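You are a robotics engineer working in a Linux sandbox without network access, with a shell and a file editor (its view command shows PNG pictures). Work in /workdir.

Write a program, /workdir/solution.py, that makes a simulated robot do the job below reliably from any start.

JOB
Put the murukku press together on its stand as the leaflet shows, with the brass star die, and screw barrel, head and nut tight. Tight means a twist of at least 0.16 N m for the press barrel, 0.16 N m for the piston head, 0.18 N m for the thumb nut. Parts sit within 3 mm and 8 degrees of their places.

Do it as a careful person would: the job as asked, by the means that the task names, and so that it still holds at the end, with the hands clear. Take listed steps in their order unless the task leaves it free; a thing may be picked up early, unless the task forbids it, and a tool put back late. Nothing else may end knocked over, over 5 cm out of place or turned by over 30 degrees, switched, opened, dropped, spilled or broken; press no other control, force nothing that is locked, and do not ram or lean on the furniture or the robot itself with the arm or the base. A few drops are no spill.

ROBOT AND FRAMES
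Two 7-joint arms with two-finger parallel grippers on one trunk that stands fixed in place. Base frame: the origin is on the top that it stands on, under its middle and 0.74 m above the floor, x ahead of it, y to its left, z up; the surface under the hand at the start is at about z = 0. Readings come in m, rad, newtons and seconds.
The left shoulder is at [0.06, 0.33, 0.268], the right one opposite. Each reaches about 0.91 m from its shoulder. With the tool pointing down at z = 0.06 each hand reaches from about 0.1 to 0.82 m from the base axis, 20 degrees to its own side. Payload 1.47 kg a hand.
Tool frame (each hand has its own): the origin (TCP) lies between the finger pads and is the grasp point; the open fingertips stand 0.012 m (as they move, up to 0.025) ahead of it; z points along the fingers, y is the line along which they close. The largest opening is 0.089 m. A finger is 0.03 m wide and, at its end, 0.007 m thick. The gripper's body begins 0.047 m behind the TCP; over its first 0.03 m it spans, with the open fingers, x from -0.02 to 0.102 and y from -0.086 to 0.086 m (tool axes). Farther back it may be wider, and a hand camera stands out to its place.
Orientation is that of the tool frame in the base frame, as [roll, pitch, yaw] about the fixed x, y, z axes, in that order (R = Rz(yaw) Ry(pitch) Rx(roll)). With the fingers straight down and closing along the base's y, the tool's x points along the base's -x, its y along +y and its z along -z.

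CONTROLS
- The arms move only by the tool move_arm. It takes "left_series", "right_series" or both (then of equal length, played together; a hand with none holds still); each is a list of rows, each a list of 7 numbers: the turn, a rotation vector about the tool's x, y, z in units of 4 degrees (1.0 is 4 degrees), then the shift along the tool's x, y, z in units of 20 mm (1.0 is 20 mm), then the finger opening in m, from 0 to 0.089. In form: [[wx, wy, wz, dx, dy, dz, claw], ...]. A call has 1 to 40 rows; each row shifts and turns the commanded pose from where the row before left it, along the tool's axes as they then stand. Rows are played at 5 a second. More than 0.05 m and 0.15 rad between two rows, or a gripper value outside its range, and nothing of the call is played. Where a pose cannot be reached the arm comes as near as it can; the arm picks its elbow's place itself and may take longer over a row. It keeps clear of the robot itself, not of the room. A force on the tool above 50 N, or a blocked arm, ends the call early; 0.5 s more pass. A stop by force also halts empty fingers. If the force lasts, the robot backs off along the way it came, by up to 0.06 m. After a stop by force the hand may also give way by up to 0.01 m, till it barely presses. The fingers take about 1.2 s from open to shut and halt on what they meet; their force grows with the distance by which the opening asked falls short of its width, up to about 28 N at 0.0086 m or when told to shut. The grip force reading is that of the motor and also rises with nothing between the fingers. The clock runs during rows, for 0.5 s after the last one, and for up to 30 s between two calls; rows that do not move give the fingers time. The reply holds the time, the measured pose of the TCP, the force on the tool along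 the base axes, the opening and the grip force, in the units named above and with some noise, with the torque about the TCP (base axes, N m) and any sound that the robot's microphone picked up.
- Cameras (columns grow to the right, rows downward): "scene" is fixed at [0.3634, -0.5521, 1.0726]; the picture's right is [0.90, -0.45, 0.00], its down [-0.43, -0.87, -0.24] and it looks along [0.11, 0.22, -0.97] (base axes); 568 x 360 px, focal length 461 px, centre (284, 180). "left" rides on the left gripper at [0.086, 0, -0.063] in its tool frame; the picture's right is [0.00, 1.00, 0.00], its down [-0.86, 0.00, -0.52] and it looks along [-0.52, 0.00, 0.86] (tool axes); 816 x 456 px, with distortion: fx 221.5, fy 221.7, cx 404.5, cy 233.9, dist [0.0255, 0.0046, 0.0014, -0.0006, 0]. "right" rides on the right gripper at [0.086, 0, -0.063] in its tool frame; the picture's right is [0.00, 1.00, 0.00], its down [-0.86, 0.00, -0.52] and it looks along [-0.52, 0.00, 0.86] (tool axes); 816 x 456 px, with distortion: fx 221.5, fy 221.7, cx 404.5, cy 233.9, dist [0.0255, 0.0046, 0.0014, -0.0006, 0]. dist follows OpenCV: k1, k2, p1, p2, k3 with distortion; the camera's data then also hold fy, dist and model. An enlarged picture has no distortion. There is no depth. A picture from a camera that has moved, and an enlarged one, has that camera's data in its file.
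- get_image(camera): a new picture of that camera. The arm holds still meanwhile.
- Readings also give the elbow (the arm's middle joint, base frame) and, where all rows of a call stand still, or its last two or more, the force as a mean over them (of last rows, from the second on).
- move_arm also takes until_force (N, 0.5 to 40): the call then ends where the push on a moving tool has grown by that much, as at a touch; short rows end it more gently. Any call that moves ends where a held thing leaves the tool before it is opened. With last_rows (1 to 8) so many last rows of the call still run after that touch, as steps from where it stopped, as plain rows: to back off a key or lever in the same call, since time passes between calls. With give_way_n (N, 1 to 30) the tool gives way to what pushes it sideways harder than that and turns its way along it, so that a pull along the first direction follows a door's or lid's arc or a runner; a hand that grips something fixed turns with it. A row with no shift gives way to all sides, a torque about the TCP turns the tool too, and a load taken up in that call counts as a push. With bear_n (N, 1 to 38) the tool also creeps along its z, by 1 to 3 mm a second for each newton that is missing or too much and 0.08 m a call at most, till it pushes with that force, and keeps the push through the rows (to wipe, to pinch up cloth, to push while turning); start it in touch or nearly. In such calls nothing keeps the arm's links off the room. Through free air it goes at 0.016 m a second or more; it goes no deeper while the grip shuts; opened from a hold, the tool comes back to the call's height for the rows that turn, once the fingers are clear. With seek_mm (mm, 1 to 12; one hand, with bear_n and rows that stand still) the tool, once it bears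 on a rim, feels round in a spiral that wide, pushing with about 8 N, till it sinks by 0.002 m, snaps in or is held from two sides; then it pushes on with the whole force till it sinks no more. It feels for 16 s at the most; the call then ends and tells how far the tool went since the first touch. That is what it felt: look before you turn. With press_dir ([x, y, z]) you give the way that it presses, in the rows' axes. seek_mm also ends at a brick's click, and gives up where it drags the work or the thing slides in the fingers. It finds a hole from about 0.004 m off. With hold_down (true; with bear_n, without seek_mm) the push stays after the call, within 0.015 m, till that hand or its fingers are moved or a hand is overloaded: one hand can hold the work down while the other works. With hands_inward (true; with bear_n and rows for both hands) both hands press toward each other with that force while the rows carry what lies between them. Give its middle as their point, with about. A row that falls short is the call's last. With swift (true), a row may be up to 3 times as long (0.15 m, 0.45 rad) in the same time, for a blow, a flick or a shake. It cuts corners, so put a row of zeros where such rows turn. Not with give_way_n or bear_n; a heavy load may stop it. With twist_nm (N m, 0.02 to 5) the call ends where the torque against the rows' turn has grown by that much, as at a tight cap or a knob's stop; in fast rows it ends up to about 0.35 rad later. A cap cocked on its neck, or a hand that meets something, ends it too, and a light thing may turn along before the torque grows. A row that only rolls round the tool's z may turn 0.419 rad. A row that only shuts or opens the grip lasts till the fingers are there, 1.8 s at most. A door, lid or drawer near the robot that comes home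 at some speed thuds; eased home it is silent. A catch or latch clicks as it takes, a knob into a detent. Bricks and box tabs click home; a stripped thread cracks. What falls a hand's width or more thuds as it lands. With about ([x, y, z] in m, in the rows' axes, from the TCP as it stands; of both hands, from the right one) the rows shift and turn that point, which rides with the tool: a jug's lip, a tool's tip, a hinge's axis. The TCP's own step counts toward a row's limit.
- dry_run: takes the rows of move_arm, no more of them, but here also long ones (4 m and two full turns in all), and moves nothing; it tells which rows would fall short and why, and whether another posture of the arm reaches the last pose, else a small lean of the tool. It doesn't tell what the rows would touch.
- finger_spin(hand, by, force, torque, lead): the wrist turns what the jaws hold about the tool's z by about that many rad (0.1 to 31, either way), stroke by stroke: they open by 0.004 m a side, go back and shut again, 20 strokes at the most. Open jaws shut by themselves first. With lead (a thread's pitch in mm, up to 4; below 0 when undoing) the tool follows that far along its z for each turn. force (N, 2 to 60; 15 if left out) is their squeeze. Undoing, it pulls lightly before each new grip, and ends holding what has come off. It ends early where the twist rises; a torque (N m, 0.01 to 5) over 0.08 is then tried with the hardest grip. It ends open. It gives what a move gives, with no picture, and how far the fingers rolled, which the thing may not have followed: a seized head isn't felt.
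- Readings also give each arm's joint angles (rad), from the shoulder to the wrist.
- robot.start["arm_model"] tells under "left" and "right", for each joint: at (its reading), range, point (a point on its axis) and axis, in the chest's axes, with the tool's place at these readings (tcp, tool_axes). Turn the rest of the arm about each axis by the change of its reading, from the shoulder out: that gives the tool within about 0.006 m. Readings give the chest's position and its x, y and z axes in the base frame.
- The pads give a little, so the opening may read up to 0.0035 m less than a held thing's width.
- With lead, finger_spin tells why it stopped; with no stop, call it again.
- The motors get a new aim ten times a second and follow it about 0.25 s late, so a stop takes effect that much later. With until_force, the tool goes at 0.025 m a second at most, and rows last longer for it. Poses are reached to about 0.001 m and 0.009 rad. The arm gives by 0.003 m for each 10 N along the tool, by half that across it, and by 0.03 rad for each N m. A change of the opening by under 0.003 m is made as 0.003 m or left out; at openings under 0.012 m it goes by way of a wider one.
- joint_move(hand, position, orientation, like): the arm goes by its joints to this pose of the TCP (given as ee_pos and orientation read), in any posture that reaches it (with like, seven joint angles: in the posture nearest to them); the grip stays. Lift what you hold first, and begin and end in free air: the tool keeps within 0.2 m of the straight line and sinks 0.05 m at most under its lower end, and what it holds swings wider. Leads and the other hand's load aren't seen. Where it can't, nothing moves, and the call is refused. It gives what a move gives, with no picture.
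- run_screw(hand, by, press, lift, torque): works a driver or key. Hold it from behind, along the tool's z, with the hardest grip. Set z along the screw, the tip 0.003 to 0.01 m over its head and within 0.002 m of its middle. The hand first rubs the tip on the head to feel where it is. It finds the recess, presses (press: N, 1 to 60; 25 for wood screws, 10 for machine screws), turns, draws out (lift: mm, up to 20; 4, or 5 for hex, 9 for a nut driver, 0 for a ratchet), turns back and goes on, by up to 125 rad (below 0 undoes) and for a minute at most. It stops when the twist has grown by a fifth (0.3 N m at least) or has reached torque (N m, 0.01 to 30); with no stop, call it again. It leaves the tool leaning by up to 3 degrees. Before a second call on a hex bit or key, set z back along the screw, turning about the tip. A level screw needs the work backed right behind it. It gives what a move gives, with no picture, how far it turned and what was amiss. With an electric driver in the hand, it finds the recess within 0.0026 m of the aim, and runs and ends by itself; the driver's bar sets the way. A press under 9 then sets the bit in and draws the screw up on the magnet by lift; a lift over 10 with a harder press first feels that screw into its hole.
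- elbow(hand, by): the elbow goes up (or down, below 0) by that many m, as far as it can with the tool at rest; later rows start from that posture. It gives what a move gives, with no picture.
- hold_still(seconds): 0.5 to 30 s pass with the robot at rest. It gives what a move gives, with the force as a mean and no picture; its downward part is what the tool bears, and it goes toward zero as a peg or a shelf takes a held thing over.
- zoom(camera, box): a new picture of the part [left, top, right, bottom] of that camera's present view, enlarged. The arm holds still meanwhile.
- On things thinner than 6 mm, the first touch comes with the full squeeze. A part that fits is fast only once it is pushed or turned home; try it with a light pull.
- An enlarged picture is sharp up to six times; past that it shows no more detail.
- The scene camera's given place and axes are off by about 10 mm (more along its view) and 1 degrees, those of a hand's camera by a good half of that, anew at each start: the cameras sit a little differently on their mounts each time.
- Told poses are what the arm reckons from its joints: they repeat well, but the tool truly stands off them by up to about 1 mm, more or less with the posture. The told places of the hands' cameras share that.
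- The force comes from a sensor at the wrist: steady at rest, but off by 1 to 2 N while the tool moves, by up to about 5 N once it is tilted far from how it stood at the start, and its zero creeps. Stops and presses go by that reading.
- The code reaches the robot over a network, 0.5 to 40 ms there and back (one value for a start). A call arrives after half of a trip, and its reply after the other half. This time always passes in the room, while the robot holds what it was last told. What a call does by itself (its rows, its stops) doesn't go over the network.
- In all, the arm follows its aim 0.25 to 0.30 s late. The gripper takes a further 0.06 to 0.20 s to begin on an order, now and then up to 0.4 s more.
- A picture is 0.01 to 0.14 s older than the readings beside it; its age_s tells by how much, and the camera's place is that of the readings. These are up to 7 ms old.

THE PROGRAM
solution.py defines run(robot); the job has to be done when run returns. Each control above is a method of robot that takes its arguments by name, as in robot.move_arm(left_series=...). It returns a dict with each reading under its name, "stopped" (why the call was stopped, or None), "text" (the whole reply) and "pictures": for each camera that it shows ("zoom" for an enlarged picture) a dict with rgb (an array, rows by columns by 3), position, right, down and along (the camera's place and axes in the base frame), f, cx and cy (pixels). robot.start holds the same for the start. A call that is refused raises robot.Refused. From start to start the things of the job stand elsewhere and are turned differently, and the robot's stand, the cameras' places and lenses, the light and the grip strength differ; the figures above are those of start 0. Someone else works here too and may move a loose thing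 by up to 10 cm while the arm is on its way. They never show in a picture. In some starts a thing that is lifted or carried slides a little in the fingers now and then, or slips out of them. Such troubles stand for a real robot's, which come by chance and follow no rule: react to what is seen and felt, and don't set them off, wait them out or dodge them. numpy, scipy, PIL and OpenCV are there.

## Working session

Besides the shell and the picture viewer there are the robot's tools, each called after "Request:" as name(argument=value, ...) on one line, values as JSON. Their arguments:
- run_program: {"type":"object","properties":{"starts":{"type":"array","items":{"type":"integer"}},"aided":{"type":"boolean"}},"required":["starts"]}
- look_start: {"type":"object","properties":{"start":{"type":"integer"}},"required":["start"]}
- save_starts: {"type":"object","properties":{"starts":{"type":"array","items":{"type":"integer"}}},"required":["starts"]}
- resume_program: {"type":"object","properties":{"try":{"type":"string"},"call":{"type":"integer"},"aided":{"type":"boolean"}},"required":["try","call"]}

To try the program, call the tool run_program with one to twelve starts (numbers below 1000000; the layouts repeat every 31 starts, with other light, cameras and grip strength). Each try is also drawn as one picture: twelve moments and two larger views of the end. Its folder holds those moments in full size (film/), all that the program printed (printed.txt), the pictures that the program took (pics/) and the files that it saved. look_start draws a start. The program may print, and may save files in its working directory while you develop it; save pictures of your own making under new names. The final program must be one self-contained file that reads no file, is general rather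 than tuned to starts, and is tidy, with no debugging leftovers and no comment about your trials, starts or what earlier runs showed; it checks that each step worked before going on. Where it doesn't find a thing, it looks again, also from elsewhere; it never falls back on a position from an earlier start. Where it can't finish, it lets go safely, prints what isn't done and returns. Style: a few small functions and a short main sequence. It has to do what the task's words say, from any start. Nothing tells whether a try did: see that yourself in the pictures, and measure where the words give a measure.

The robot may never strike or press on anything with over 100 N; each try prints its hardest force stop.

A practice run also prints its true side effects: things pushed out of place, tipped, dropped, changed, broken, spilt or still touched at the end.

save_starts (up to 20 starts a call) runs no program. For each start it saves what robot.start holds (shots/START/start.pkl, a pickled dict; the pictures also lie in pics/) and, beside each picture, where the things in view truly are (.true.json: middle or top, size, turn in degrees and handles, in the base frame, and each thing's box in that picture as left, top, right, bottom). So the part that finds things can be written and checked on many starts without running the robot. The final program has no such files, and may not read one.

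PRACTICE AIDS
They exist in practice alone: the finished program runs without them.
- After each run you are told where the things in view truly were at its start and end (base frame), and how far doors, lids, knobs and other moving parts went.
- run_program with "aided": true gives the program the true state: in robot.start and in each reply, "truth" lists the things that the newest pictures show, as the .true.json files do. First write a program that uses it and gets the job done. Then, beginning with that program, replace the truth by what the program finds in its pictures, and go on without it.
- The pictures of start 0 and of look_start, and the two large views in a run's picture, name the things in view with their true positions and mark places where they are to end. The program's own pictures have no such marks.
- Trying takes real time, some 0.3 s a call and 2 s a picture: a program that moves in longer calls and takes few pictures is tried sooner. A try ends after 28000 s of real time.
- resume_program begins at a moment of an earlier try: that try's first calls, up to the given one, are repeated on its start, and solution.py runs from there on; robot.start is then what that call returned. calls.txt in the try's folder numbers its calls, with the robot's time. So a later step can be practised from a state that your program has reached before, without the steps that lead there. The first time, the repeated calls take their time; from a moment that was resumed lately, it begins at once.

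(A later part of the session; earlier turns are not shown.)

```bash
cd /workdir; cat dev/src/e_arm.py dev/src/f_world.py
```

```text
# ---------------------------------------------------------------- the arms

OPEN, SHUT = 0.089, 0.0
JOINT_MARGINS = np.array([0.3, 0.3, 0.3, 0.1, 0.3, 0.3, 0.3])


def finger_tip(width):
    """How far the fingertips stand ahead of the TCP at this opening."""
    return math.sqrt(0.055 ** 2 - (width / 2 - 0.009) ** 2) - 0.0298


@functools.cache
def gripper_boxes(width):
    """The gripper at this opening as boxes in the tool frame: lowest and highest corners."""
    half, tip = width / 2, finger_tip(width)
    finger = [((-0.015, half, tip - 0.015), (0.015, half + 0.0075, tip)),
              ((-0.016, half, tip - 0.040), (0.016, half + 0.014, tip - 0.015)),
              ((-0.016, half, tip - 0.062), (0.016, half + 0.036, tip - 0.036))]
    mirrored = [((low[0], -high[1], low[2]), (high[0], -low[1], high[2])) for low, high in finger]
    body = [((-0.020, -half - 0.042, -0.095), (0.020, half + 0.042, -0.047)),
            ((-0.030, -0.058, -0.100), (0.030, 0.058, -0.060)),
            ((-0.042, -0.062, -0.170), (0.042, 0.062, -0.090)),
            ((0.068, -0.018, -0.100), (0.110, 0.018, -0.047)),
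            ((0.035, -0.012, -0.135), (0.080, 0.012, -0.070)),
            ((-0.058, -0.022, -0.180), (-0.030, 0.022, -0.068)),
            ((-0.046, -0.046, -0.310), (0.046, 0.046, -0.170))]
    return np.array(finger + mirrored + body)


@functools.cache
def gripper_corners(width):
    return [box(*limits.T) for limits in gripper_boxes(width)]


class Chain:
    """The joints of one arm. Its methods take many postures or poses at once."""

    def __init__(self, model, chest):
        self.zero, self.limits = np.array(model["at"]), np.array(model["range"])
        self.pivots = apply(chest, model["point"])
        self.axes = np.array([chest[:3, :3] @ unit(axis) for axis in model["axis"]])
        self.tool = chest @ pose(model["tcp"], Rotation.from_matrix(np.transpose(model["tool_axes"])).as_matrix())
        self.shoulder = self.pivots[0]

    def forward(self, joints):
        """The tool's poses, and the places and axes of the joints."""
        frames, pivots, axes = np.tile(np.eye(4), (len(joints), 1, 1)), [], []
        for pivot, axis, angles in zip(self.pivots, self.axes, (joints - self.zero).T):
            pivots.append(frames[:, :3, :3] @ pivot + frames[:, :3, 3])
            axes.append(frames[:, :3, :3] @ axis)
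            step = np.tile(np.eye(4), (len(joints), 1, 1))
            step[:, :3, :3] = Rotation.from_rotvec(angles[:, None] * axis).as_matrix()
            step[:, :3, 3] = pivot - step[:, :3, :3] @ pivot
            frames = frames @ step
        return frames @ self.tool, np.stack(pivots, 1), np.stack(axes, 1)

    def solve(self, goals):
        """The postures with the elbow up that reach these poses, and how far each keeps from the arm's limits."""
        joints = np.tile([0.0, 0.3, 0.0, 1.3, 0.0, 1.0, 0.0], (len(goals), 1))
        wrists = goals[:, :3, 3] - 0.27 * goals[:, :3, 2] - self.shoulder
        ahead = bearing(self.forward(joints[:1])[0][0, :3, 3] - self.shoulder)
        joints[:, 0] = np.sign(self.axes[0, 2]) * wrap(np.arctan2(wrists[:, 1], wrists[:, 0]) - ahead)
        frames, _, axes = self.forward(joints)
        twist = Rotation.from_matrix(goals[:, :3, :3] @ frames[:, :3, :3].transpose(0, 2, 1)).as_quat()
        joints[:, 6] = wrap(2 * np.arctan2((twist[:, :3] * axes[:, 6]).sum(1), twist[:, 3]))
        for _ in range(25):
            frames, pivots, axes = self.forward(joints)
            turns = Rotation.from_matrix(goals[:, :3, :3] @ frames[:, :3, :3].transpose(0, 2, 1)).as_rotvec()
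            miss = np.c_[goals[:, :3, 3] - frames[:, :3, 3], 0.2 * turns]
            slopes = np.concatenate([np.cross(axes, frames[:, None, :3, 3] - pivots), 0.2 * axes], 2)
            weighted = slopes * np.array([1, 1, 0.2, 1, 0.5, 1, 1])[:, None]
            damped = slopes.transpose(0, 2, 1) @ weighted + 2e-4 * np.eye(6)
            step = (weighted @ np.linalg.solve(damped, miss[..., None]))[..., 0]
            joints += step / np.maximum(1, np.abs(step).max(1) / 0.4)[:, None]
        joints[:, 6] = wrap(joints[:, 6])
        room = (np.minimum(joints - self.limits[:, 0], self.limits[:, 1] - joints) - JOINT_MARGINS).min(1)
        room = np.minimum(room, 20 * (0.635 - np.linalg.norm(pivots[:, 5] - self.shoulder, axis=1)))
        return joints, np.where(np.linalg.norm(miss, axis=1) < 1 * MM, room, -1.0)

    def bodies(self, goals):
        """For each tool pose, points along the upper arm, the forearm and the wrist, and the room left to the joints."""
        goals = np.array(goals)
        joints, room = self.solve(goals)
        pivots, hands = self.forward(joints)[1], goals[:, :3, 3] - 0.05 * goals[:, :3, 2]
        links = ((pivots[:, 1], pivots[:, 3]), (pivots[:, 3], pivots[:, 5]), (hands - 0.25 * goals[:, :3, 2], hands))
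        return np.concatenate([np.linspace(*ends, 6, axis=1) for ends in links], 1), room


class Arm:
    """One arm with its gripper and camera. It tracks the commanded pose (aim), to which the rows add.

    Its posts are where it may wait while the other arm works; its load is the thing that it carries.
    """

    def __init__(self, robot, side):
        self.robot, self.side, self.lens = robot, side, robot.start["pictures"][side]
        chest = pose(robot.start["chest position"], np.transpose(robot.start["chest axes"]))
        self.chain = Chain(robot.start["arm_model"][side], chest)
        self.read(robot.start)
        self.aim, self.claw, self.eye = self.pose, OPEN, Eye(self.lens)
        self.mount = inverse(self.pose) @ View(self.lens, self.eye).told
        self.load = self.grasp = None
        self.outward = bearing(self.pose[:3, 3] - self.chain.shoulder)
        self.posts, self.steadying = [], False

    def drawn_in(self, angle):
        """A pose high up and near the shoulder, this far round from where the hand stood at first."""
        place = self.chain.shoulder * (1, 1, 0) + 0.25 * level(self.outward + angle) + 0.55 * Z
        return from_above(place, self.outward + angle + math.pi)

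    @property
    def waiting(self):
        return any(gap(self.pose, post) < 0.02 for post in self.posts)

    def read(self, reply):
        reading = {key[len(self.side) + 1:]: value for key, value in reply.items() if key.startswith(self.side)}
        self.pose = pose(reading["ee_pos"], Rotation.from_euler("xyz", reading["orientation"]).as_matrix())
        self.joints, self.width = np.array(reading["joint angles"]), reading["gripper_width"]
        self.force = np.linalg.norm(reading["ft_force"])
        return reply

    def rows(self, goals, stride=0.04, angle=0.13):
        rows, frame = [], self.aim
        for goal in goals:
            shift, spin = goal[:3, 3] - frame[:3, 3], turn_vector(frame[:3, :3].T @ goal[:3, :3])
            count = max(1, math.ceil(max(np.linalg.norm(shift) / stride, np.linalg.norm(spin) / angle)))
            for index in range(count):
                axes = frame[:3, :3] @ turn(spin * index / count)
                row = [*np.degrees(spin / count) / 4, *axes.T @ shift / count / 0.02, self.claw]
                rows.append([float(number) for number in row])
            frame = goal
        return rows

    def play(self, rows, **options):
        try:
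            return self.read(self.robot.move_arm(**{self.side + "_series": rows}, **options))
        except self.robot.Refused as refusal:
            raise Trouble(f"the {self.side} arm refuses: {refusal}") from refusal

    def off(self, frame):
        """How far the tool is from a pose, counting a radian as 0.1 m."""
        miss = change(self.pose, frame)
        return np.linalg.norm(miss[:3]) + 0.1 * np.linalg.norm(miss[3:])

    def move(self, *goals, stride=0.04, **options):
        """Goes through the poses; tells why it was stopped, if it was."""
        rows = self.rows(goals, stride)
        for first in range(0, len(rows), 40):
            stopped = self.play(rows[first:first + 40], **options)["stopped"]
            if stopped:
                self.aim = self.pose
                return stopped
        self.aim = goals[-1]
        return None

    def go(self, *goals, stride=0.04):
        """Goes through free air, and makes sure that it has arrived."""
        for _ in range(3):
            stopped = self.move(*goals, stride=stride)
            if stopped:
                raise Trouble(f"the {self.side} arm was stopped: {stopped}")
            miss = self.off(goals[-1])
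            if miss < 2 * MM:
                return
            self.aim, goals = self.pose, goals[-1:]
            if self.force > 9:
                raise Trouble(f"the {self.side} arm has met something")
            if miss > 0.04:
                break
        if miss > 4 * MM:
            raise Trouble(f"the {self.side} arm fell short")

    def can_go(self, goals):
        rows = self.rows(goals, stride=0.3, angle=1.0)
        return "would fall short" not in self.robot.dry_run(**{self.side + "_series": rows})["text"]

    def roll(self, angle, step=0.41, wait=0, **options):
        """Turns about the tool's z, clockwise as seen from behind; tells whether a twist has stopped it."""
        count = math.ceil(abs(angle) / step)
        still = [0.0] * 6 + [self.claw]
        turning = [0.0, 0.0, math.degrees(angle / max(count, 1)) / 4, 0.0, 0.0, 0.0, self.claw]
        stopped = self.play(([still] * wait + [turning] * count)[:40], **options)["stopped"]
        self.aim = self.pose if options or stopped else self.aim @ pose(axes=turn(angle * Z))
        if stopped and "torque" not in stopped:
            raise Trouble(f"the {self.side} hand was stopped: {stopped}")
        return bool(stopped)

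    def grip(self, claw):
        self.claw = float(np.clip(claw, SHUT, OPEN))
        self.play(self.rows([self.aim]))

    def shut_on(self, width):
        """Shuts the fingers; tells whether they hold something of this width."""
        self.grip(SHUT)
        return self.holds(width)

    def holds(self, width):
        return -4.5 * MM < self.width - width < 2 * MM

    def feel(self, goal, force=4.0, stride=MM):
        """Creeps toward a pose; tells whether it has touched something."""
        stopped = self.move(goal, stride=stride, until_force=force)
        if stopped and "left the tool" in stopped:
            raise Trouble(f"the {self.side} hand has lost its load")
        return bool(stopped)

    def own_parts(self):
        return [apply(self.pose, 1.03 * corners) for corners in gripper_corners(self.width)[:7]]

    def look(self):
        return View(self.robot.get_image(camera=self.side)["pictures"][self.side], self.eye, self.own_parts())

    def zoom(self, place, radius, between_fingers=False):
        """An enlarged view of the ball of this radius round a place."""
        height, width = self.lens["rgb"].shape[:2]
        local = apply(inverse(self.pose @ self.mount @ self.eye.error), place)
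        middle = np.array([self.lens["cx"], self.lens["cy"]]) + self.lens["f"] * local[:2] / local[2]
        half = np.clip(self.lens["f"] * radius * np.linalg.norm(local) / local[2] ** 2, height / 12, height / 2)
        half = half * np.array([width / height, 1])
        middle = np.clip(middle, half, (width, height) - half)
        corners = [int(number) for number in (*(middle - half), *(middle + half))]
        picture = self.robot.zoom(camera=self.side, box=corners)["pictures"]["zoom"]
        return View(picture, self.eye, () if between_fingers else self.own_parts())


# ---------------------------------------------------------------- the room and the ways through it

FAR = 0.04
MAST = [lathe((52, 0), (52, 90)), MM * box((-140, 85), (-28, 28), (80, 125)),
        MM * np.vstack([box((-25, 25), (-22, 22), [120]), box((-250, -200), (-22, 22), [900])])]


class World:
    """All that is known of the workplace."""

    def __init__(self, robot):
        self.things = make_things()
        self.arms = [Arm(robot, side) for side in ("left", "right")]
        columns = [lathe((66, 0), (66, 300)) + arm.chain.shoulder * (1, 1, 0) for arm in self.arms]
        self.robot_skin = np.vstack([skin(corners, 0.012) for corners in MAST + columns])
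        self.leaflet = Thing("leaflet", [("paper", LEAFLET)], spacing=0.012)
        self.boards = [Thing("board", [("board", corners)], spacing=4 * MM) for corners in BOARDS]
        self.walls, self.bare = np.zeros((0, 4)), np.zeros((0, 3))
        self.stack, self.gauged_by = [self.things["stand"]], None

    @property
    def axis(self):
        """Where the axis of the press meets the table."""
        return self.stack[-1].pose[:3, 3] * (1, 1, 0)

    def take_off(self, part):
        self.stack.remove(part)
        part.lose()

    def place_leaflet(self, frame):
        """The leaflet stands at the back wall; the bench is taken to end a little beyond the robot's work."""
        self.leaflet.pose = frame
        shoulders = apply(inverse(frame), [arm.chain.shoulder for arm in self.arms])[:, 0]
        limits = [(-Y, 0.1), (-X, max(0.72, shoulders.max() + 0.15)), (X, max(0.72, 0.25 - shoulders.min()))]
        self.walls = np.array([[*inward, distance] for inward, distance in limits]) @ inverse(frame)
        for arm in self.arms:
            arm.posts = [arm.drawn_in(0)]
            for way in (0.45, -0.45):
                posts = (arm.drawn_in(way * count) for count in range(1, 4))
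                arm.posts += itertools.takewhile(lambda post: self.has_room(arm, post), posts)

    def has_room(self, arm, post):
        bodies, room = arm.chain.bodies([post])
        hand = self.clearance([post], gripper_boxes(OPEN), self.robot_skin)
        return room[0] > 0 and self.inside_walls(bodies[0, 3:]).min() > 0.08 and hand >= FAR

    def other(self, arm):
        return self.arms[arm is self.arms[0]]

    def located(self, but=()):
        return [thing for thing in self.things.values() if thing.pose is not None and thing not in but]

    def obstacles(self, but=()):
        things = [apply(thing.pose, thing.skin)
                  for thing in self.located(but) + self.boards + [self.leaflet] if thing.pose is not None]
        hands = [apply(arm.pose, skin(corners, 0.008))
                 for arm in self.arms if arm.steadying for corners in gripper_corners(arm.width)]
        return np.vstack([self.robot_skin] + things + hands)

    def inside_walls(self, points):
        return (points @ self.walls[:, :3].T + self.walls[:, 3]).min(-1, initial=1.0)

    def on_bench(self, places):
        """Those of the places that are not behind a wall, under the leaflet or in the robot."""
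        outline = apply(self.leaflet.pose, LEAFLET)[:, :2]
        axes = cKDTree([(0, 0)] + [arm.chain.shoulder[:2] for arm in self.arms])
        return places[(self.inside_walls(places) > 0) & (axes.query(places[:, :2])[0] > 0.075)
                      & (in_polygon(places[:, :2], outline[hull_order(outline)]) < 0)]

    def clearance(self, frames, boxes, points, corners=None):
        """The least distance of the boxes, carried through these poses, to the points, the table and the walls."""
        if corners is None:
            corners = np.vstack([box(*limits.T) for limits in boxes])
        low, high, least = boxes[:, 0].min(0) - FAR, boxes[:, 1].max(0) + FAR, FAR
        for frame in frames:
            local, placed = apply(inverse(frame), points), apply(frame, corners)
            near = local[((local > low) & (local < high)).all(1)]
            least = min(least, box_distance(near, boxes), placed[:, 2].min(), self.inside_walls(placed).min() - 0.02)
        return least

    def distances(self, arm, bodies):
        """How far each of these bodies of an arm keeps from the other arm at each place where that may wait."""
        other = self.other(arm)
        waiting = other.chain.bodies([other.pose] if other.steadying else other.posts)[0]
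        return np.array([cKDTree(body).query(bodies)[0].min(1) for body in waiting])

    def reaches(self, arm, frames, ease=0.0):
        """For each tool pose, whether the arm gets there at ease, clear of walls, leaflet and the other arm."""
        bodies, room = arm.chain.bodies(frames)
        limbs = bodies[:, 3:12]
        clear = self.distances(arm, bodies).max(0) > (0.1 if self.other(arm).steadying else 0.14)
        clear &= self.inside_walls(limbs).min(1) > 0.08
        clear &= cKDTree(apply(self.leaflet.pose, self.leaflet.skin)).query(limbs)[0].min(1) > 0.08
        return clear & (room > ease)


def between(start, goal, stride=0.02):
    step = change(start, goal)
    count = max(1, math.ceil(max(np.linalg.norm(step[:3]) / stride, np.linalg.norm(step[3:]) / (6 * stride))))
    return [nudge(start, step * (index + 1) / count) for index in range(count)]


def routes(arm, goal):
    """Ways to the goal, the lowest first: up, across with the wrist turning the way that its joint allows, down."""
    start, end = arm.aim, arm.chain.solve(goal[None])[0][0]
    count = 2 + int(max(np.abs(end - arm.joints).max() / 0.35, gap(start, goal) / 0.08))
    arc = arm.chain.forward(np.linspace(arm.joints, end, count))[0]
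    line = np.linspace(start[:3, 3], goal[:3, 3], count)
    for height in (0.0, 0.1, 0.14, 0.18, 0.22, 0.27, 0.32, 0.38, 0.44):
        if height == 0 or height > line[:, 2].min():
            for bend in (0.0, 1.0, -1.0):
                places = line + bend * (arc[:, :3, 3] - line) * (1, 1, 0)
                places[:, 2] = np.maximum(places[:, 2], height)
                axes = [start[:3, :3], *arc[1:-1, :3, :3], goal[:3, :3]]
                yield [pose(*stop) for stop in zip(places, axes)] + [goal]


def route_is_free(world, arm, route, widening):
    """Whether hand and load keep a safe distance; from a tight place at either end it has to grow at this rate."""
    frames = [frame for pair in zip([arm.aim] + route, route) for frame in between(*pair)]
    points = world.obstacles(but=[arm.load])
    bodies = [(np.eye(4), gripper_boxes(max(arm.width, arm.claw)), None)]
    if arm.load:
        bounds = np.array([(corners.min(0), corners.max(0)) for _, corners in arm.load.pieces])
        bodies.append((arm.grasp.hold, bounds, arm.load.corners))
    for offset, boxes, corners in bodies:
        ends = [(end, world.clearance([end @ offset], boxes, points, corners)) for end in (arm.aim, route[-1])]
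        for frame in frames[::-1]:
            needed = min(room - 2 * MM + widening * max(0, gap(frame, end) - 0.03) for end, room in ends)
            if world.clearance([frame @ offset], boxes, points, corners) < min(needed, 0.015):
                return False
    return True


def go_by_free_route(world, arm, goal, onward=()):
    """Goes to a pose if there is a free way there, and on from there through the onward poses."""
    free = ((route, stride) for widening, stride in ((1.0, 0.03 if arm.load else 0.045), (0.03, 0.015))
            for route in routes(arm, goal) if route_is_free(world, arm, route, widening))
    for route, stride in itertools.islice(free, 7):
        if arm.can_go(route + list(onward)):
            arm.go(*route, stride=stride)
            return True
    return False


def make_way(world, arm, goal):
    """Sends the other arm to the post that leaves an arm the most room on its way."""
    other = world.other(arm)
    if not other.steadying:
        bodies = arm.chain.bodies(between(arm.aim, goal, 0.1))[0]
        room = np.minimum(world.distances(arm, bodies).min(1), 0.24)
        away = np.array([gap(other.pose, post) for post in other.posts])
        for index in np.argsort(0.04 * (away > 0.02) + 0.02 * away - room):
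            if away[index] < 0.02 or go_by_free_route(world, other, other.posts[index]):
                break


def try_travel(world, arm, goal, onward=()):
    make_way(world, arm, goal)
    return go_by_free_route(world, arm, goal, onward)


def travel(world, arm, goal):
    """Moves the hand, with what it holds, to a pose in free air."""
    if not try_travel(world, arm, goal):
        raise Trouble(f"no free way for the {arm.side} arm")
```

```bash
cd /workdir; cat dev/src/g_find.py dev/src/h_look.py
```

```text
# ---------------------------------------------------------------- finding things in pictures

def spread(places, turns):
    """Every one of the turns at every one of the places."""
    frames = np.tile(np.eye(4), (len(places), len(turns), 1, 1))
    frames[..., :3, :3], frames[..., :3, 3] = turns, np.asarray(places)[:, None]
    return frames.reshape(-1, 4, 4)


def headings(step, end=360):
    return [turn(math.radians(angle) * Z) for angle in range(0, end, step)]


def grid(middle, half, step):
    line = np.arange(-half, half, step)
    return np.dstack([*np.meshgrid(line + middle[0], line + middle[1]), np.zeros((len(line),) * 2)]).reshape(-1, 3)


def agreement(views, marks, frames):
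    """For each pose, how well the pictures show the marks, each a colour, a weight and some points."""
    if len(frames) > 4000:
        return np.concatenate([agreement(views, marks, half) for half in np.array_split(frames, 2)])
    total = np.zeros(len(frames))
    for colour, weight, points in marks:
        placed = points @ frames[:, :3, :3].transpose(0, 2, 1) + frames[:, None, :3, 3]
        shown = np.reshape([view.shows(colour, placed) for view in views], (len(views), *placed.shape[:2]))
        counts = np.isfinite(shown).sum(0)
        total += weight * (np.nansum(shown, 0) / np.maximum(counts, 1) * np.minimum(1, counts / 2)).mean(1)
    return total


def best_place(views, marks, frames, step, angle):
    """The level pose, searched from those given, at which the pictures show the marks best, and how well."""
    scores = agreement(views, marks, frames)
    for scale in 0.6 ** np.arange(1, 7):
        turns = [turn(math.radians(sign * scale * angle) * Z) for sign in (-1, 0, 1)]
        nudges = spread(scale * step * box((-1, 0, 1), (-1, 0, 1), [0]), turns)
        frames = (frames[np.argsort(-scores)[:12], None] @ nudges).reshape(-1, 4, 4)
        scores = agreement(views, marks, frames)
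    return frames[scores.argmax()], scores.max()


def circle(radius, x=0.0, y=0.0, count=8):
    return np.array([(x, y, 0) + radius * level(2 * math.pi * index / count) for index in range(count)])


def leaflet_marks():
    """The leaflet's brown drawings, the paper round them and along its rim, and the table before it."""
    face = pose(-0.0965 * Y, turn(math.radians(62) * X))
    drawings = [(-148, 212, 22, 44), (-102, 25, 17, 30), (94, 41, 26, 41)]
    brown = np.vstack([circle(inner, x, y) for x, y, inner, _ in drawings])
    paper = np.vstack([circle(outer, x, y, 2) for x, y, _, outer in drawings]
                      + [box(range(-200, 201, 50), [7], [0]), box((-204, 204), (40, 90, 140), [0])])
    table = np.vstack([box(range(-200, 201, 50), [-106], [0]), box((-222, 222), [-90], [0])])
    return [("wood", 0.4, apply(face, MM * brown)), ("paper", 0.3, apply(face, MM * paper)), ("table", 0.3, MM * table)]


def find_leaflet(views):
    frames = spread(grid((0, 0), 1.0, 0.025), headings(8))
    distance = np.linalg.norm(frames[:, :3, 3], axis=1)
    facing = (frames[:, :3, 1] * frames[:, :3, 3]).sum(1) > 0.4 * distance
    ahead = (frames[:, 0, 3] > 0) & (distance > 0.3) & (distance < 1.0)
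    return best_place(views, leaflet_marks(), frames[facing & ahead], 0.025, 8)


def stand_marks():
    on_top, around = circle(0.048, count=24) + 0.022 * Z, circle(0.074, count=24) + 0.011 * Z
    return [("wood", 1.0, on_top), ("wood", -1.0, around)]


def rim(half, beyond, height):
    """Points that run round a rectangle, this far outside it."""
    (x, y), along = half + beyond, np.linspace(-0.9, 0.9, 7)
    return np.vstack([box(x * along, (-y, y), [height]), box((-x, x), y * along, [height])])


def find_board(board, views, middle, others):
    """The pose of a board near a place, and how well the pictures show it there."""
    inside, outside = rim(board.corners.max(0)[:2], -0.008, board.height), rim(board.corners.max(0)[:2], 0.012, 0)
    marks = [("board", 0.5, inside), ("table", -0.5, inside), ("table", 0.5, outside), ("board", -0.5, outside)]
    frame, score = best_place(views, marks, spread(grid(middle, 0.2, 0.016), headings(6, 180)), 0.016, 6)
    return fit(board, frame, views, RESTING, others=others)[0], score


def resting(thing, angle):
    """The pose of a thing that lies at this angle with its middle above the origin."""
    axes = turn(math.radians(angle) * X)
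    return pose(-((thing.corners - thing.middle) @ axes[2]).min() * Z, axes) @ pose(-thing.middle)


def marks_of(thing, frame):
    """Points that show the colours of a thing in this pose, seen from above, and points round it that do not."""
    pieces = [(colour, apply(frame, corners)) for colour, corners in thing.pieces if colour in thing.colours]
    points = np.random.default_rng(0).uniform(-1, 1, (4000, 2)) * (thing.radius + 0.012)
    depths = np.array([in_polygon(points, corners[hull_order(corners[:, :2]), :2]) for _, corners in pieces])
    if thing.hole and abs(frame[2, 2]) > 0.9:
        depths = np.minimum(depths, np.linalg.norm(points, axis=1) - thing.hole[0][:, 0].max())
    nearest, depth = depths.argmax(0), depths.max(0)
    points = np.c_[points, np.array([corners[:, 2].mean() for _, corners in pieces])[nearest]]
    colours = np.array([colour for colour, _ in pieces])[nearest]
    inside, outside = np.flatnonzero(depth > 2 * MM)[:30], np.flatnonzero(np.abs(depth + 0.008) < 0.003)[:30]
    return [(thing.colours[0], -1.0, points[outside])] + [
        (colour, np.mean(colours[inside] == colour), points[inside][colours[inside] == colour])
        for colour in set(colours[inside])]


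def proposals(thing, views, places, others):
    """Poses, at some of the places, at which the pictures show something like the thing."""
    patch = [(thing.colours[0], 1.0, np.zeros((1, 3)))]
    coloured = np.max([agreement(views, patch, spread(places + z * Z, [np.eye(3)])) for z in (0.003, 0.022)], 0) > 0.45
    taken = [apply(other.pose, other.skin)[:, :2] for other in others]
    free = cKDTree(np.vstack(taken + [[(9, 9)]])).query(places[:, :2])[0] > 4 * MM
    near = cKDTree(np.vstack([places[coloured & free], 9 * Z])).query(places)[0] < 0.7 * thing.radius
    places, found = np.vstack([places[near & free] + z * Z for z in LEVELS]), []
    for angle in thing.rests if len(places) else ():
        frame = resting(thing, angle)
        is_round = angle % 180 == 0 and thing.name != "crank"
        frames = spread(places, headings(360 if is_round else 20))
        scores = agreement(views, marks_of(thing, frame), frames)
        for _ in range(3):
            best = frames[scores.argmax()]
            found.append((scores.max(), best @ frame))
            alike = (np.linalg.norm(frames[:, :2, 3] - best[:2, 3], axis=1) < thing.radius / 2)
            scores[alike & (frames[:, :3, 0] @ best[:3, 0] > 0)] = -1
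    least = max([0.25] + [0.6 * score for score, _ in found])
    return [frame for score, frame in found if score >= least]


def settle(thing, start, views, others):
    """The pose near start that matches the pictures, put level where the thing stands flat, and its match."""
    place = apply(start, thing.middle)
    views = sorted((view for view in views if view.covers(place)), key=lambda view: np.linalg.norm(view.camera[:3, 3] - place))[:4]
    others = [other for other in others if np.linalg.norm(other.centre - place) < other.radius + thing.radius + 0.06]
    frame, match = fit(thing, start, views, others=others)
    upright = swing(frame[:3, 2], np.sign(frame[2, 2]) * Z) @ frame[:3, :3]
    flat = pose(apply(frame, thing.middle), upright) @ pose(-thing.middle)
    low = apply(flat, thing.corners)[:, 2].min()
    drop = min((height - low for height in LEVELS), key=abs)
    if abs(frame[2, 2]) > (0.85 if thing.thin else 0.95) and (abs(drop) < 5 * MM or len(views) == 1):
        flat, flat_match = fit(thing, shifted(flat, drop * Z), views, RESTING, COARSE_TO_FINE[2:], others)
        if flat_match > match - (0.25 if thing.thin else 0.12) or abs(frame[2, 2]) > 0.995:
            return flat, max(match, flat_match)
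    return frame, match


def plain_band(along, roughness):
    """The distance between the thread and the groove at the barrel's end from which the places along it count."""
    capped = np.minimum(roughness, np.percentile(roughness[(along > MM) & (along < 8 * MM)], 70))
    falling = np.convolve(capped, np.repeat((-1, 1), 11), "same")
    thread = along[np.argmax(np.where(np.abs(along - 8.5 * MM) < 3 * MM, falling, -9))]
    groove = np.where(np.abs(along - thread - 12.5 * MM) < 2.5 * MM, ndimage.gaussian_filter1d(roughness, 2.5), -9)
    return along[np.argmax(groove)] - thread


def ends_mistaken(barrel, views):
    """Whether a lying barrel points the other way: its plain band is 11 mm wide at the foot, and 13 at the top."""
    along, lead = np.arange(-25, 501) * 0.2 * MM, 0.0
    for view in views:
        facing = bearing(apply(inverse(barrel.pose), view.camera[:3, 3]))
        strip = [0.025 * level(facing + angle) + along[:, None] * Z for angle in np.linspace(-0.9, 0.9, 40)]
        pixels = view.project(apply(barrel.pose, strip))[0].astype(np.float32)
        light = logs(cv2.remap(view.rgb, pixels, None, cv2.INTER_LINEAR))[..., 1]
        roughness = np.abs(np.gradient(light, axis=1)).mean(0)
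        lead += plain_band(along, roughness) - plain_band(along, roughness[::-1])
    return lead > 0


# ---------------------------------------------------------------- looking round

YAWS = np.radians(np.arange(0, 360, 15))
GOOD_MATCH = 0.5


def viewpoints(world, arm, place, height):
    """Poses from which an arm's camera sees a place, with their wrist angles, lines of sight and costs."""
    backs = np.repeat((0.0, 0.05, 0.1, 0.15, 0.22), len(YAWS))
    frames = np.array([from_above(place * (1, 1, 0) + height * Z - back * level(yaw), yaw)
                       for back, yaw in zip(backs, itertools.cycle(YAWS))])
    points, hand = world.obstacles(), gripper_boxes(OPEN)
    fine = [reached and world.clearance([frame], hand, points) > 0.02
            for frame, reached in zip(frames, world.reaches(arm, frames))]
    sights = (frames[fine] @ arm.mount)[:, :3, 3] - place
    wrists = arm.chain.solve(frames)[0][fine, 6]
    return frames[fine], wrists, sights / np.linalg.norm(sights, axis=1)[:, None], 4 * backs[fine]


def best_viewer(world, place, height):
    """The arm that sees a place best from two sides, preferring one that is at work and near the bench's middle."""
    def cost(arm):
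        _, _, sights, costs = viewpoints(world, arm, place, height)
        pairs = costs + costs[:, None] - 2 * np.minimum(np.linalg.norm(sights - sights[:, None], axis=2), 0.8)
        aside = np.linalg.norm((apply(world.leaflet.pose, -0.28 * Y) - arm.chain.shoulder)[:2]) > 0.62
        return pairs.min(initial=9.0) + 0.9 * aside + 0.15 * (arm.waiting)
    return min(world.arms, key=cost)


def look_round(world, arm, place, radius, heights):
    """Enlarged views of a place, one from each height, from sides as different as they can be."""
    views, earlier = [], []
    arm.claw = OPEN
    for height in heights:
        frames, wrists, sights, costs = viewpoints(world, arm, place, height)
        turning = np.abs(wrists - arm.joints[6])
        if earlier:
            costs = costs + 0.03 * turning - 2 * np.minimum(cKDTree(earlier).query(sights)[0], 0.8)
        elif len(costs):
            costs = costs + 0.1 * turning - 2 * np.minimum(np.linalg.norm(sights - sights[:, None], axis=2)
                                                          - costs / 2, 0.8).max(1)
        for index in np.argsort(costs)[:8]:
            if try_travel(world, arm, frames[index]):
                views.append(arm.zoom(place, radius))
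                earlier.append(sights[index])
                break
    return views


def neighbours(world, thing):
    """The things that may hide part of a thing, or pass for it."""
    return world.located(but=[thing] if "wood" in thing.colours else [thing, world.stack[0]])


def identify(world, thing, views, middle, half):
    """Looks for a thing in the pictures, within a square; notes its pose and tells whether it was found."""
    others, places = neighbours(world, thing), world.on_bench(grid(middle, half, thing.radius / 5))
    best = GOOD_MATCH
    for start in proposals(thing, views, places, others):
        frame, match = settle(thing, start, views, others)
        centre = apply(frame, thing.middle)
        match -= 0.15 * sum(np.linalg.norm(centre - place) < 0.015 for place in thing.missed_at)
        match -= 0.3 * ramp(np.linalg.norm(centre - middle), 0.45, 0.7)
        if match > best and sum(view.covers(centre) for view in views) > 1:
            thing.pose, best = frame, match
    return best > GOOD_MATCH


def calibrate(world, arm):
    """Learns how an arm's camera sits on its mount, unless that is known."""
    if not arm.eye.calibrated:
        stand, low = world.stack[0], max(0.14, max(part.top for part in world.stack) + 0.06)
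        views = look_round(world, arm, stand.centre, 0.1, low + np.array([0.1, 0, 0.08, 0]))
        frame = stand.pose
        if len(views) < 3 or fit_mounting(arm.eye, stand, views, world.located(but=[stand])) < 0.6:
            arm.eye.error, stand.pose = np.eye(4), frame
            raise Trouble(f"the {arm.side} camera has no clear view of the stand")
        arm.eye.calibrated = True


def stations(world):
    """Places that cover the bench: first the row along the leaflet, then the next one, then the rest."""
    rows = [(x, y, 0) for y in (-0.24, -0.5) for x in (-0.39, -0.13, 0.13, 0.39)]
    rest = [(x, y, 0) for y in (0, -0.24, -0.5) for x in (-0.62, 0.62)] + [(x, 0, 0) for x in (-0.36, 0.36)]
    return apply(world.leaflet.pose, rows + rest)


def view_station(world, place):
    return look_round(world, best_viewer(world, place, 0.27), place, 0.19, (0.27, 0.27))


def nearest_first(places, near):
    return places[np.argsort(np.linalg.norm(places - near, axis=1))]


def search(world, thing):
    """Looks for a thing where it was last missed, then all over the bench."""
    places = stations(world)
    if thing.missed_at:
        places = [thing.missed_at[-1] * (1, 1, 0), *nearest_first(places, thing.missed_at[-1])]
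    for place in places:
        if identify(world, thing, view_station(world, place), place, 0.22):
            return
    thing.missed_at = thing.missed_at[-1:]
    raise Trouble(f"the {thing.name} is nowhere in sight")


def close_views(world, arm, place, radius, top):
    calibrate(world, arm)
    return look_round(world, arm, place, radius + 0.025, [max(0.14, top + 0.07)] * 2)


def inspect(world, arm, thing):
    """Measures a thing's pose from close by; tells whether it is still about where it was."""
    views = close_views(world, arm, thing.centre, thing.radius, thing.top)
    if not views:
        return False
    frame, match = settle(thing, thing.pose, views, neighbours(world, thing))
    if match > 0.6:
        thing.pose = frame
    elif not identify(world, thing, views, thing.centre, 0.06):
        thing.lose()
        return False
    if thing.name == "barrel" and abs(thing.pose[2, 2]) < 0.5 and ends_mistaken(thing, views):
        thing.pose = thing.flipped()
    return True


def spot_stand(world, views, middle, half):
    """Looks for the stand in the pictures and puts it, with what is on it, where it is seen."""
    stand = world.stack[0]
    frame, score = best_place(views, stand_marks(), spread(grid(middle, half, 0.02), [np.eye(3)]), 0.02, 0)
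    if score > 0.55:
        for part in world.stack[1:]:
            part.pose = shifted(part.pose, frame[:3, 3] - stand.pose[:3, 3])
        stand.pose = frame
    return score > 0.55


def fit_stack(world, views):
    """The place of the stand and that of the axis of the round parts on it, as the pictures show them, or None."""
    stand, parts = world.stack[0], [part for part in world.stack[1:] if part.name in ("ring", "barrel", "head")]
    frame, match = fit(stand, stand.pose, views, RESTING, others=world.located(but=[stand]))
    axis, axis_match = frame, match
    if parts:
        pieces = [(colour, np.maximum(corners + part.pose[2, 3] * Z, (-1, -1, stand.height)))
                  for part in parts for colour, corners in part.pieces]
        start = pose(world.axis + frame[:3, 3] - stand.pose[:3, 3])
        axis, axis_match = fit(Thing("press", pieces, spacing=1), start, views, RESTING, COARSE_TO_FINE[2:],
                               world.located(but=[stand, world.things["star die"], *parts]))
    return (frame[:3, 3], axis[:3, 3]) if min(match, axis_match) > 0.45 and gap(frame, axis) < 5 * MM else None


def gauge_stack(world, arm):
    """Measures where the press stands, as this arm sees it; searches for it if it has been moved."""
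    crank = world.things["crank"]
    for _ in range(2):
        top, around = max(part.top for part in world.stack), world.axis
        views = close_views(world, arm, around + top / 2 * Z, 0.055 + top / 4, top)
        if crank in world.stack:
            crank.pose = best_place(views, marks_of(crank, np.eye(4)), spread([crank.pose[:3, 3]], headings(10)), 0, 10)[0]
        if found := fit_stack(world, views):
            for part in world.stack:
                part.pose[:2, 3] = found[part is not world.stack[0]][:2]
            world.gauged_by = arm
            return
        places = [around, *nearest_first(stations(world), around)[:4]]
        if not any(spot_stand(world, view_station(world, place), place, 0.2) for place in places):
            break
    raise Trouble("the stand is not in clear sight")


def get_bearings(world, robot):
    """Finds the leaflet, and with it the bench and the walls, and draws both hands up and back."""
    scene = robot.start["pictures"]["scene"]
    views = [View(scene, Eye(scene))] + [View(arm.lens, arm.eye, arm.own_parts()) for arm in world.arms]
    for swivel in (0.8, 1.6, None):
        frame, score = find_leaflet(views)
        if score > 0.5:
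            world.place_leaflet(frame)
            for arm in world.arms:
                arm.go(pose(arm.posts[0][:3, 3], arm.aim[:3, :3]))
            return
        for arm in world.arms if swivel else ():
            arm.go(shifted(arm.aim, 0.03 * Z))
            arm.go(arm.aim @ pose(axes=turn(-math.copysign(swivel, arm.joints[6]) * Z)))
            views = views[-4:] + [arm.look()]
    raise Trouble("the leaflet is not in sight")


def map_table(world, views):
    """Finds the two boards, and the bare parts of the table."""
    middles = apply(world.leaflet.pose, [(-0.3, -0.24, 0), (0.3, -0.24, 0)])
    found = [[find_board(board, views, middle, world.located()) for middle in middles] for board in world.boards]
    crossed = found[0][1][1] + found[1][0][1] > found[0][0][1] + found[1][1][1] + 0.1
    world.boards[0].pose, world.boards[1].pose = found[0][int(crossed)][0], found[1][1 - crossed][0]
    places = grid(middles.mean(0), 0.7, 0.01)
    table = np.nan_to_num([view.shows("table", places) for view in views]).max(0) > 0.5
    side = round(len(places) ** 0.5)
    table = ndimage.binary_erosion(ndimage.binary_closing(table.reshape(side, side)), iterations=3)
    world.bare = world.on_bench(places[table.ravel()])


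def survey(world):
    """Maps the bench: the stand, the boards, the bare table and whatever parts are in sight."""
    middle, views = apply(world.leaflet.pose, -0.26 * Y), []
    for row in np.split(stations(world)[:8], 2):
        views += [view for place in row for view in view_station(world, place)]
        if spot_stand(world, views, middle, 0.5):
            break
    else:
        raise Trouble("the stand is not in sight")
    for arm in sorted(world.arms, key=lambda arm: arm.waiting):
        if any(view.eye is arm.eye for view in views):
            calibrate(world, arm)
    nearby = spread(grid(world.leaflet.pose[:3, 3], 0.03, 0.01), [world.leaflet.pose[:3, :3]])
    frame, score = best_place(views, leaflet_marks(), nearby, 0.01, 3)
    if score > 0.5:
        world.leaflet.pose = frame
    for thing in world.things.values():
        if thing.pose is None:
            identify(world, thing, views, middle, 0.7)
    map_table(world, views)
```

```bash
cd /workdir; cat dev/src/i_grasp.py dev/src/k_main.py
```

```text
# ---------------------------------------------------------------- taking things up and setting them down

STANDOFF = 0.07


class Grasp:
    """A way to hold a thing: the tool's pose, the thing's pose in the tool frame, and the width at the pads.

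    In a grazing grasp the fingertips slide over whatever a thin thing lies on.
    """

    def __init__(self, tool, hold, width, cost, grazing=False):
        self.tool, self.hold, self.width, self.cost, self.grazing = tool, hold, width, cost, grazing
        self.opening = min(OPEN, width + (0.008 if grazing else 0.014))


def backed(frame, distance):
    return shifted(frame, -distance * frame[:3, 2])


def slant(tool):
    """The angle between the fingers and straight down."""
    return math.acos(np.clip(-tool[2, 2], -1, 1))


def best_first(options, costs, extra):
    """The options in the order of their costs plus an extra cost that takes long to reckon; None rules one out."""
    heap = [(cost, index, False) for index, cost in enumerate(costs) if cost < math.inf]
    heapq.heapify(heap)
    while heap:
        cost, index, complete = heapq.heappop(heap)
        if complete:
            yield cost, options[index]
        elif (more := extra(options[index])) is not None:
            heapq.heappush(heap, (cost + more, index, True))


def unlike(options, tool_of, count):
    """The first few of the options whose tool poses differ well from those before them."""
    earlier = []
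    for _, option in options:
        steps = [change(tool, tool_of(option)) for tool in earlier]
        if all(np.linalg.norm(step[:3]) > 0.04 or np.linalg.norm(step[3:]) > 0.33 for step in steps):
            earlier.append(tool_of(option))
            yield option
            if len(earlier) == count:
                return


def all_grasps(thing, direct):
    """Grasps across the thing's waists. A direct one can put it onto the press as it is."""
    waists, pitches = thing.waists, range(-180, 180, 10)
    if direct:
        waists, pitches = waists[:1], range(-30, 31, 5) if thing.thin else [0]
    for frame, (x, z, width, depth), yaw, pitch in itertools.product(thing.like_poses(), waists, YAWS, pitches):
        axes = turn(yaw * Z) @ turn(math.radians(pitch) * Y) @ DOWN
        up = frame[2, :3] @ axes
        if up[2] > -0.45 or direct and tilt_of(frame) > 6:
            continue
        for deep, aside in itertools.product((1.0, 0.7), (0.0, 0.008) if abs(up[0]) > 0.1 else (0.0,)):
            tool = pose((x, 0, z) + axes @ (math.copysign(aside, up[0]), 0, deep * depth - finger_tip(width)), axes)
            cost = slant(frame @ tool) ** 2 + slant(tool) ** 2 + 3 * up[1] ** 2 + (1 - deep) + 15 * aside
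            if apply(frame @ tool, box((-0.015, 0.015), [0], [finger_tip(width)]))[:, 2].min() > MM:
                yield Grasp(frame @ tool, inverse(tool), width, cost)
        if thing.thin and pitch == 0 and tilt_of(frame) < 6:
            tool = pose(-finger_tip(width) * axes[:, 2], axes)
            yield Grasp(frame @ tool, inverse(tool), width, 1.5, grazing=True)


def fits_round(thing, grasp):
    """Whether the hand touches the thing with its pads alone."""
    return box_distance(apply(grasp.hold, thing.skin), gripper_boxes(grasp.width + 1.5 * MM)) > 0.4 * MM


def room_at(world, tool, grasp, points):
    """The hand's clearance as it comes to this pose or leaves it."""
    way = [backed(tool, distance) for distance in (0, 0.02, 0.045, STANDOFF)]
    return min(world.clearance(way, gripper_boxes(grasp.opening), points),
               world.clearance(way[:1], gripper_boxes(grasp.width), points))


def reachable(world, arm, tools, ease=0.0):
    return world.reaches(arm, tools, ease) & world.reaches(arm, [backed(tool, STANDOFF) for tool in tools], ease)


def stances(thing, grasp):
    """The tool's poses that set a thing on the table at the origin, each with the thing's lean; upright first."""
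    tool = inverse(grasp.hold)
    hand = np.vstack(gripper_corners(grasp.width))
    for lean in np.radians((0, 15, -15, 30, -30, 90, -90, 100, -100) if thing.height < 0.05 else (0, 90, -90)):
        axes = turn(lean * tool[:3, 1])
        stance = pose(-(thing.corners @ axes[2]).min() * Z, axes) @ tool
        if slant(stance) < 1.2 and apply(stance, hand)[:, 2].min() > (0.8 * MM if not thing.thin else -0.02):
            yield abs(lean), stance


def grasps_for(world, arm, thing, direct):
    """The grasps that an arm can take, with their costs, the best first."""
    points = world.obstacles(but=[thing])
    points = points[np.linalg.norm(points - thing.centre, axis=1) < 0.42]
    grasps = list(all_grasps(thing, direct))
    if grasps:
        grasps = list(itertools.compress(grasps, reachable(world, arm, [grasp.tool for grasp in grasps])))

    leans = [0.0 if direct else next(stances(thing, grasp), [math.inf])[0] for grasp in grasps]

    def extra(grasp):
        room = fits_round(thing, grasp) and room_at(world, backed(grasp.tool, 0.004 * grasp.grazing), grasp, points)
        outward = grasp.tool[:3, 0] @ unit(grasp.tool[:3, 3] - arm.chain.shoulder)
        return 0.4 * ramp(-room, -6 * MM, 0) + 0.05 * (1 - outward) if room > MM else None
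    return best_first(grasps, [grasp.cost + 3 * lean for grasp, lean in zip(grasps, leans)], extra)


def last_look(world, arm, thing):
    """Makes sure, just before the fingers go down, that a thing is where it was measured."""
    view = arm.zoom(thing.centre, thing.radius + 0.025)
    frame, match = fit(thing, thing.pose, [view], RESTING, others=neighbours(world, thing))
    if match < 0.4 or np.linalg.norm(apply(frame, thing.middle) - thing.centre) > 3.5 * MM:
        raise Trouble(f"the {thing.name} has been moved")


def pick(world, arm, thing, direct):
    """Takes a thing up; tells whether the arm could get at it."""
    for grasp in unlike(grasps_for(world, arm, thing, direct), lambda grasp: grasp.tool, 8):
        arm.claw, lifted = grasp.opening, shifted(grasp.tool, 0.04 * Z)
        if try_travel(world, arm, backed(grasp.tool, STANDOFF), [grasp.tool, lifted]):
            break
    else:
        return False
    last_look(world, arm, thing)
    arm.go(backed(grasp.tool, 0.04))
    bumped = arm.feel(backed(grasp.tool, 0.005 * grasp.grazing), 6, 3 * MM)
    if grasp.grazing and not bumped:
        arm.feel(backed(grasp.tool, -0.005), 2, 0.5 * MM)
    if bumped or not arm.shut_on(grasp.width):
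        arm.grip(grasp.opening)
        arm.go(backed(arm.aim, STANDOFF), stride=0.015)
        raise Trouble(f"the fingers have missed the {thing.name}")
    arm.load, arm.grasp = thing, grasp
    arm.go(lifted, stride=0.01)
    return True


def look_in_hand(arm):
    """Notes it if the load has slid or swung in the fingers by more than a picture could mistake."""
    thing, grasp = arm.load, arm.grasp
    thing.pose = arm.pose @ grasp.hold
    if "brass" in thing.colours:
        view = arm.zoom(thing.centre, thing.radius + 0.015, True)
        frame, match = fit(thing, thing.pose, [view], GRIPPED, axes=arm.pose[:3, :3])
        hold = inverse(arm.pose) @ frame
        slide = apply(hold, thing.middle) - apply(grasp.hold, thing.middle)
        if match > 0.5 and (np.linalg.norm(slide[::2]) > 4.5 * MM or np.linalg.norm(change(grasp.hold, hold)[3:]) > 0.16):
            grasp.hold = shifted(hold, -slide[1] * Y)


def let_go(arm):
    thing, arm.load = arm.load, None
    thing.pose = arm.pose @ arm.grasp.hold
    arm.grip(arm.grasp.opening)
    arm.go(backed(arm.aim, STANDOFF), stride=0.015)


def free_spots(world, thing):
    """Bare places with room round them, and their costs: best within easy reach of an arm that works at the stand."""
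    room = cKDTree(world.obstacles(but=[thing])[:, :2]).query(world.bare[:, :2])[0]
    spread_out = np.linalg.norm(thing.corners[:, :2], axis=1).max()
    costs = (np.linalg.norm(world.bare - thing.centre, axis=1) + np.linalg.norm(world.bare - world.axis, axis=1)
             + 8 * np.maximum(0.11 - room, 0))
    reach = [np.linalg.norm((world.bare - arm.chain.shoulder)[:, :2], axis=1) for arm in builders(world)]
    costs += 15 * np.maximum(np.abs(np.array(reach) - 0.45) - 0.15, 0).min(0)
    chosen = []
    for index in np.argsort(costs):
        apart = all(np.linalg.norm(world.bare[index] - spot) > 0.05 for spot, _ in chosen)
        if apart and room[index] > spread_out + 0.02 and len(chosen) < 20:
            chosen.append((world.bare[index], costs[index]))
    return chosen


def put_down(world, arm):
    """Sets the load on a bare spot, as upright as the grip allows."""
    thing, grasp, points = arm.load, arm.grasp, world.obstacles(but=[arm.load])
    ends = [(pose(spot, turn(yaw * Z)) @ stance, cost + 3 * lean, index)
            for index, (lean, stance) in enumerate(itertools.islice(stances(thing, grasp), 2))
            for spot, cost in free_spots(world, thing) for yaw in YAWS[::2]]
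    ends = list(itertools.compress(ends, reachable(world, arm, [end[0] for end in ends]))) if ends else []

    def extra(end):
        room = room_at(world, shifted(end[0], 0.012 * Z), grasp, points)
        turning = np.linalg.norm(change(arm.aim, end[0])[3:])
        return 0.1 * turning + ramp(-room, -0.012, 0) if room > 6 * MM else None
    for tool, *_ in unlike(best_first(ends, [end[1] for end in ends], extra), lambda end: end[0], 12):
        if try_travel(world, arm, shifted(tool, 0.04 * Z), [tool, backed(tool, STANDOFF)]):
            break
    else:
        raise Trouble(f"no room to put the {thing.name} down")
    frame = tool @ grasp.hold
    look_in_hand(arm)
    tool = frame @ inverse(grasp.hold)
    arm.go(shifted(tool, 0.035 * Z))
    arm.feel(shifted(tool, -0.012 * Z), 3, 1.5 * MM)
    let_go(arm)


# ---------------------------------------------------------------- the job

STEPS = [(mount, "ring", "ring in the stand"), (drop_die, "star die", "star die in the ring"),
         (screw_on, "barrel", "barrel screwed in"), (screw_on, "head", "head screwed on"),
         (key_crank, "crank", "crank on the square"), (mount, "washer", "washer on the stud"),
         (screw_on, "nut", "nut screwed on")]


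def empty_hand(world, arm):
    """Puts the load down on a bare spot; what is gone or badly held is let down where it is and noted as lost."""
    thing = arm.load
    arm.grip(SHUT)
    thing.pose = arm.pose @ arm.grasp.hold
    with contextlib.suppress(Trouble):
        if arm.holds(arm.grasp.width):
            if np.linalg.norm((thing.pose[:3, 3] - world.axis)[:2]) < 0.02:
                arm.go(shifted(arm.aim, (HEIGHTS[thing.name][0] + 0.02 - foot_height(arm)) * Z), stride=0.01)
            put_down(world, arm)
    if arm.load:
        arm.aim = arm.pose
        if arm.width > 3 * MM:
            arm.move(shifted(arm.aim, -arm.aim[2, 3] * Z), stride=2 * MM, until_force=3)
        let_go(arm)
        thing.lose()


def recover(world):
    """Leaves both hands empty and in free air."""
    for arm in world.arms:
        arm.aim = arm.pose
        if arm.load:
            empty_hand(world, arm)
        elif not arm.waiting:
            arm.grip(min(OPEN, arm.width + 0.012) if arm.claw == SHUT else arm.claw)
            arm.move(backed(arm.aim, 0.05), stride=0.015)


def persist(world, action, *arguments, tries=12):
    """Tries an action several times; tells whether it has worked."""
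    for _ in range(tries):
        try:
            action(world, *arguments)
            return True
        except Trouble as trouble:
            print(f"Setback: {trouble}.")
            if action is not recover and not persist(world, recover, tries=3):
                break
    return False


def withdraw(world):
    for arm in world.arms:
        make_way(world, arm, arm.aim)


def run(robot):
    world, steps = World(robot), list(STEPS)
    if persist(world, get_bearings, robot, tries=2) and persist(world, survey, tries=3):
        persist(world, stand_up, world.things["barrel"], tries=3)
        while steps and persist(world, steps[0][0], world.things[steps[0][1]]):
            steps.pop(0)
        persist(world, withdraw, tries=2)
    print("Not done: " + ", ".join(step[2] for step in steps) if steps else "The press is put together and tight.")
```

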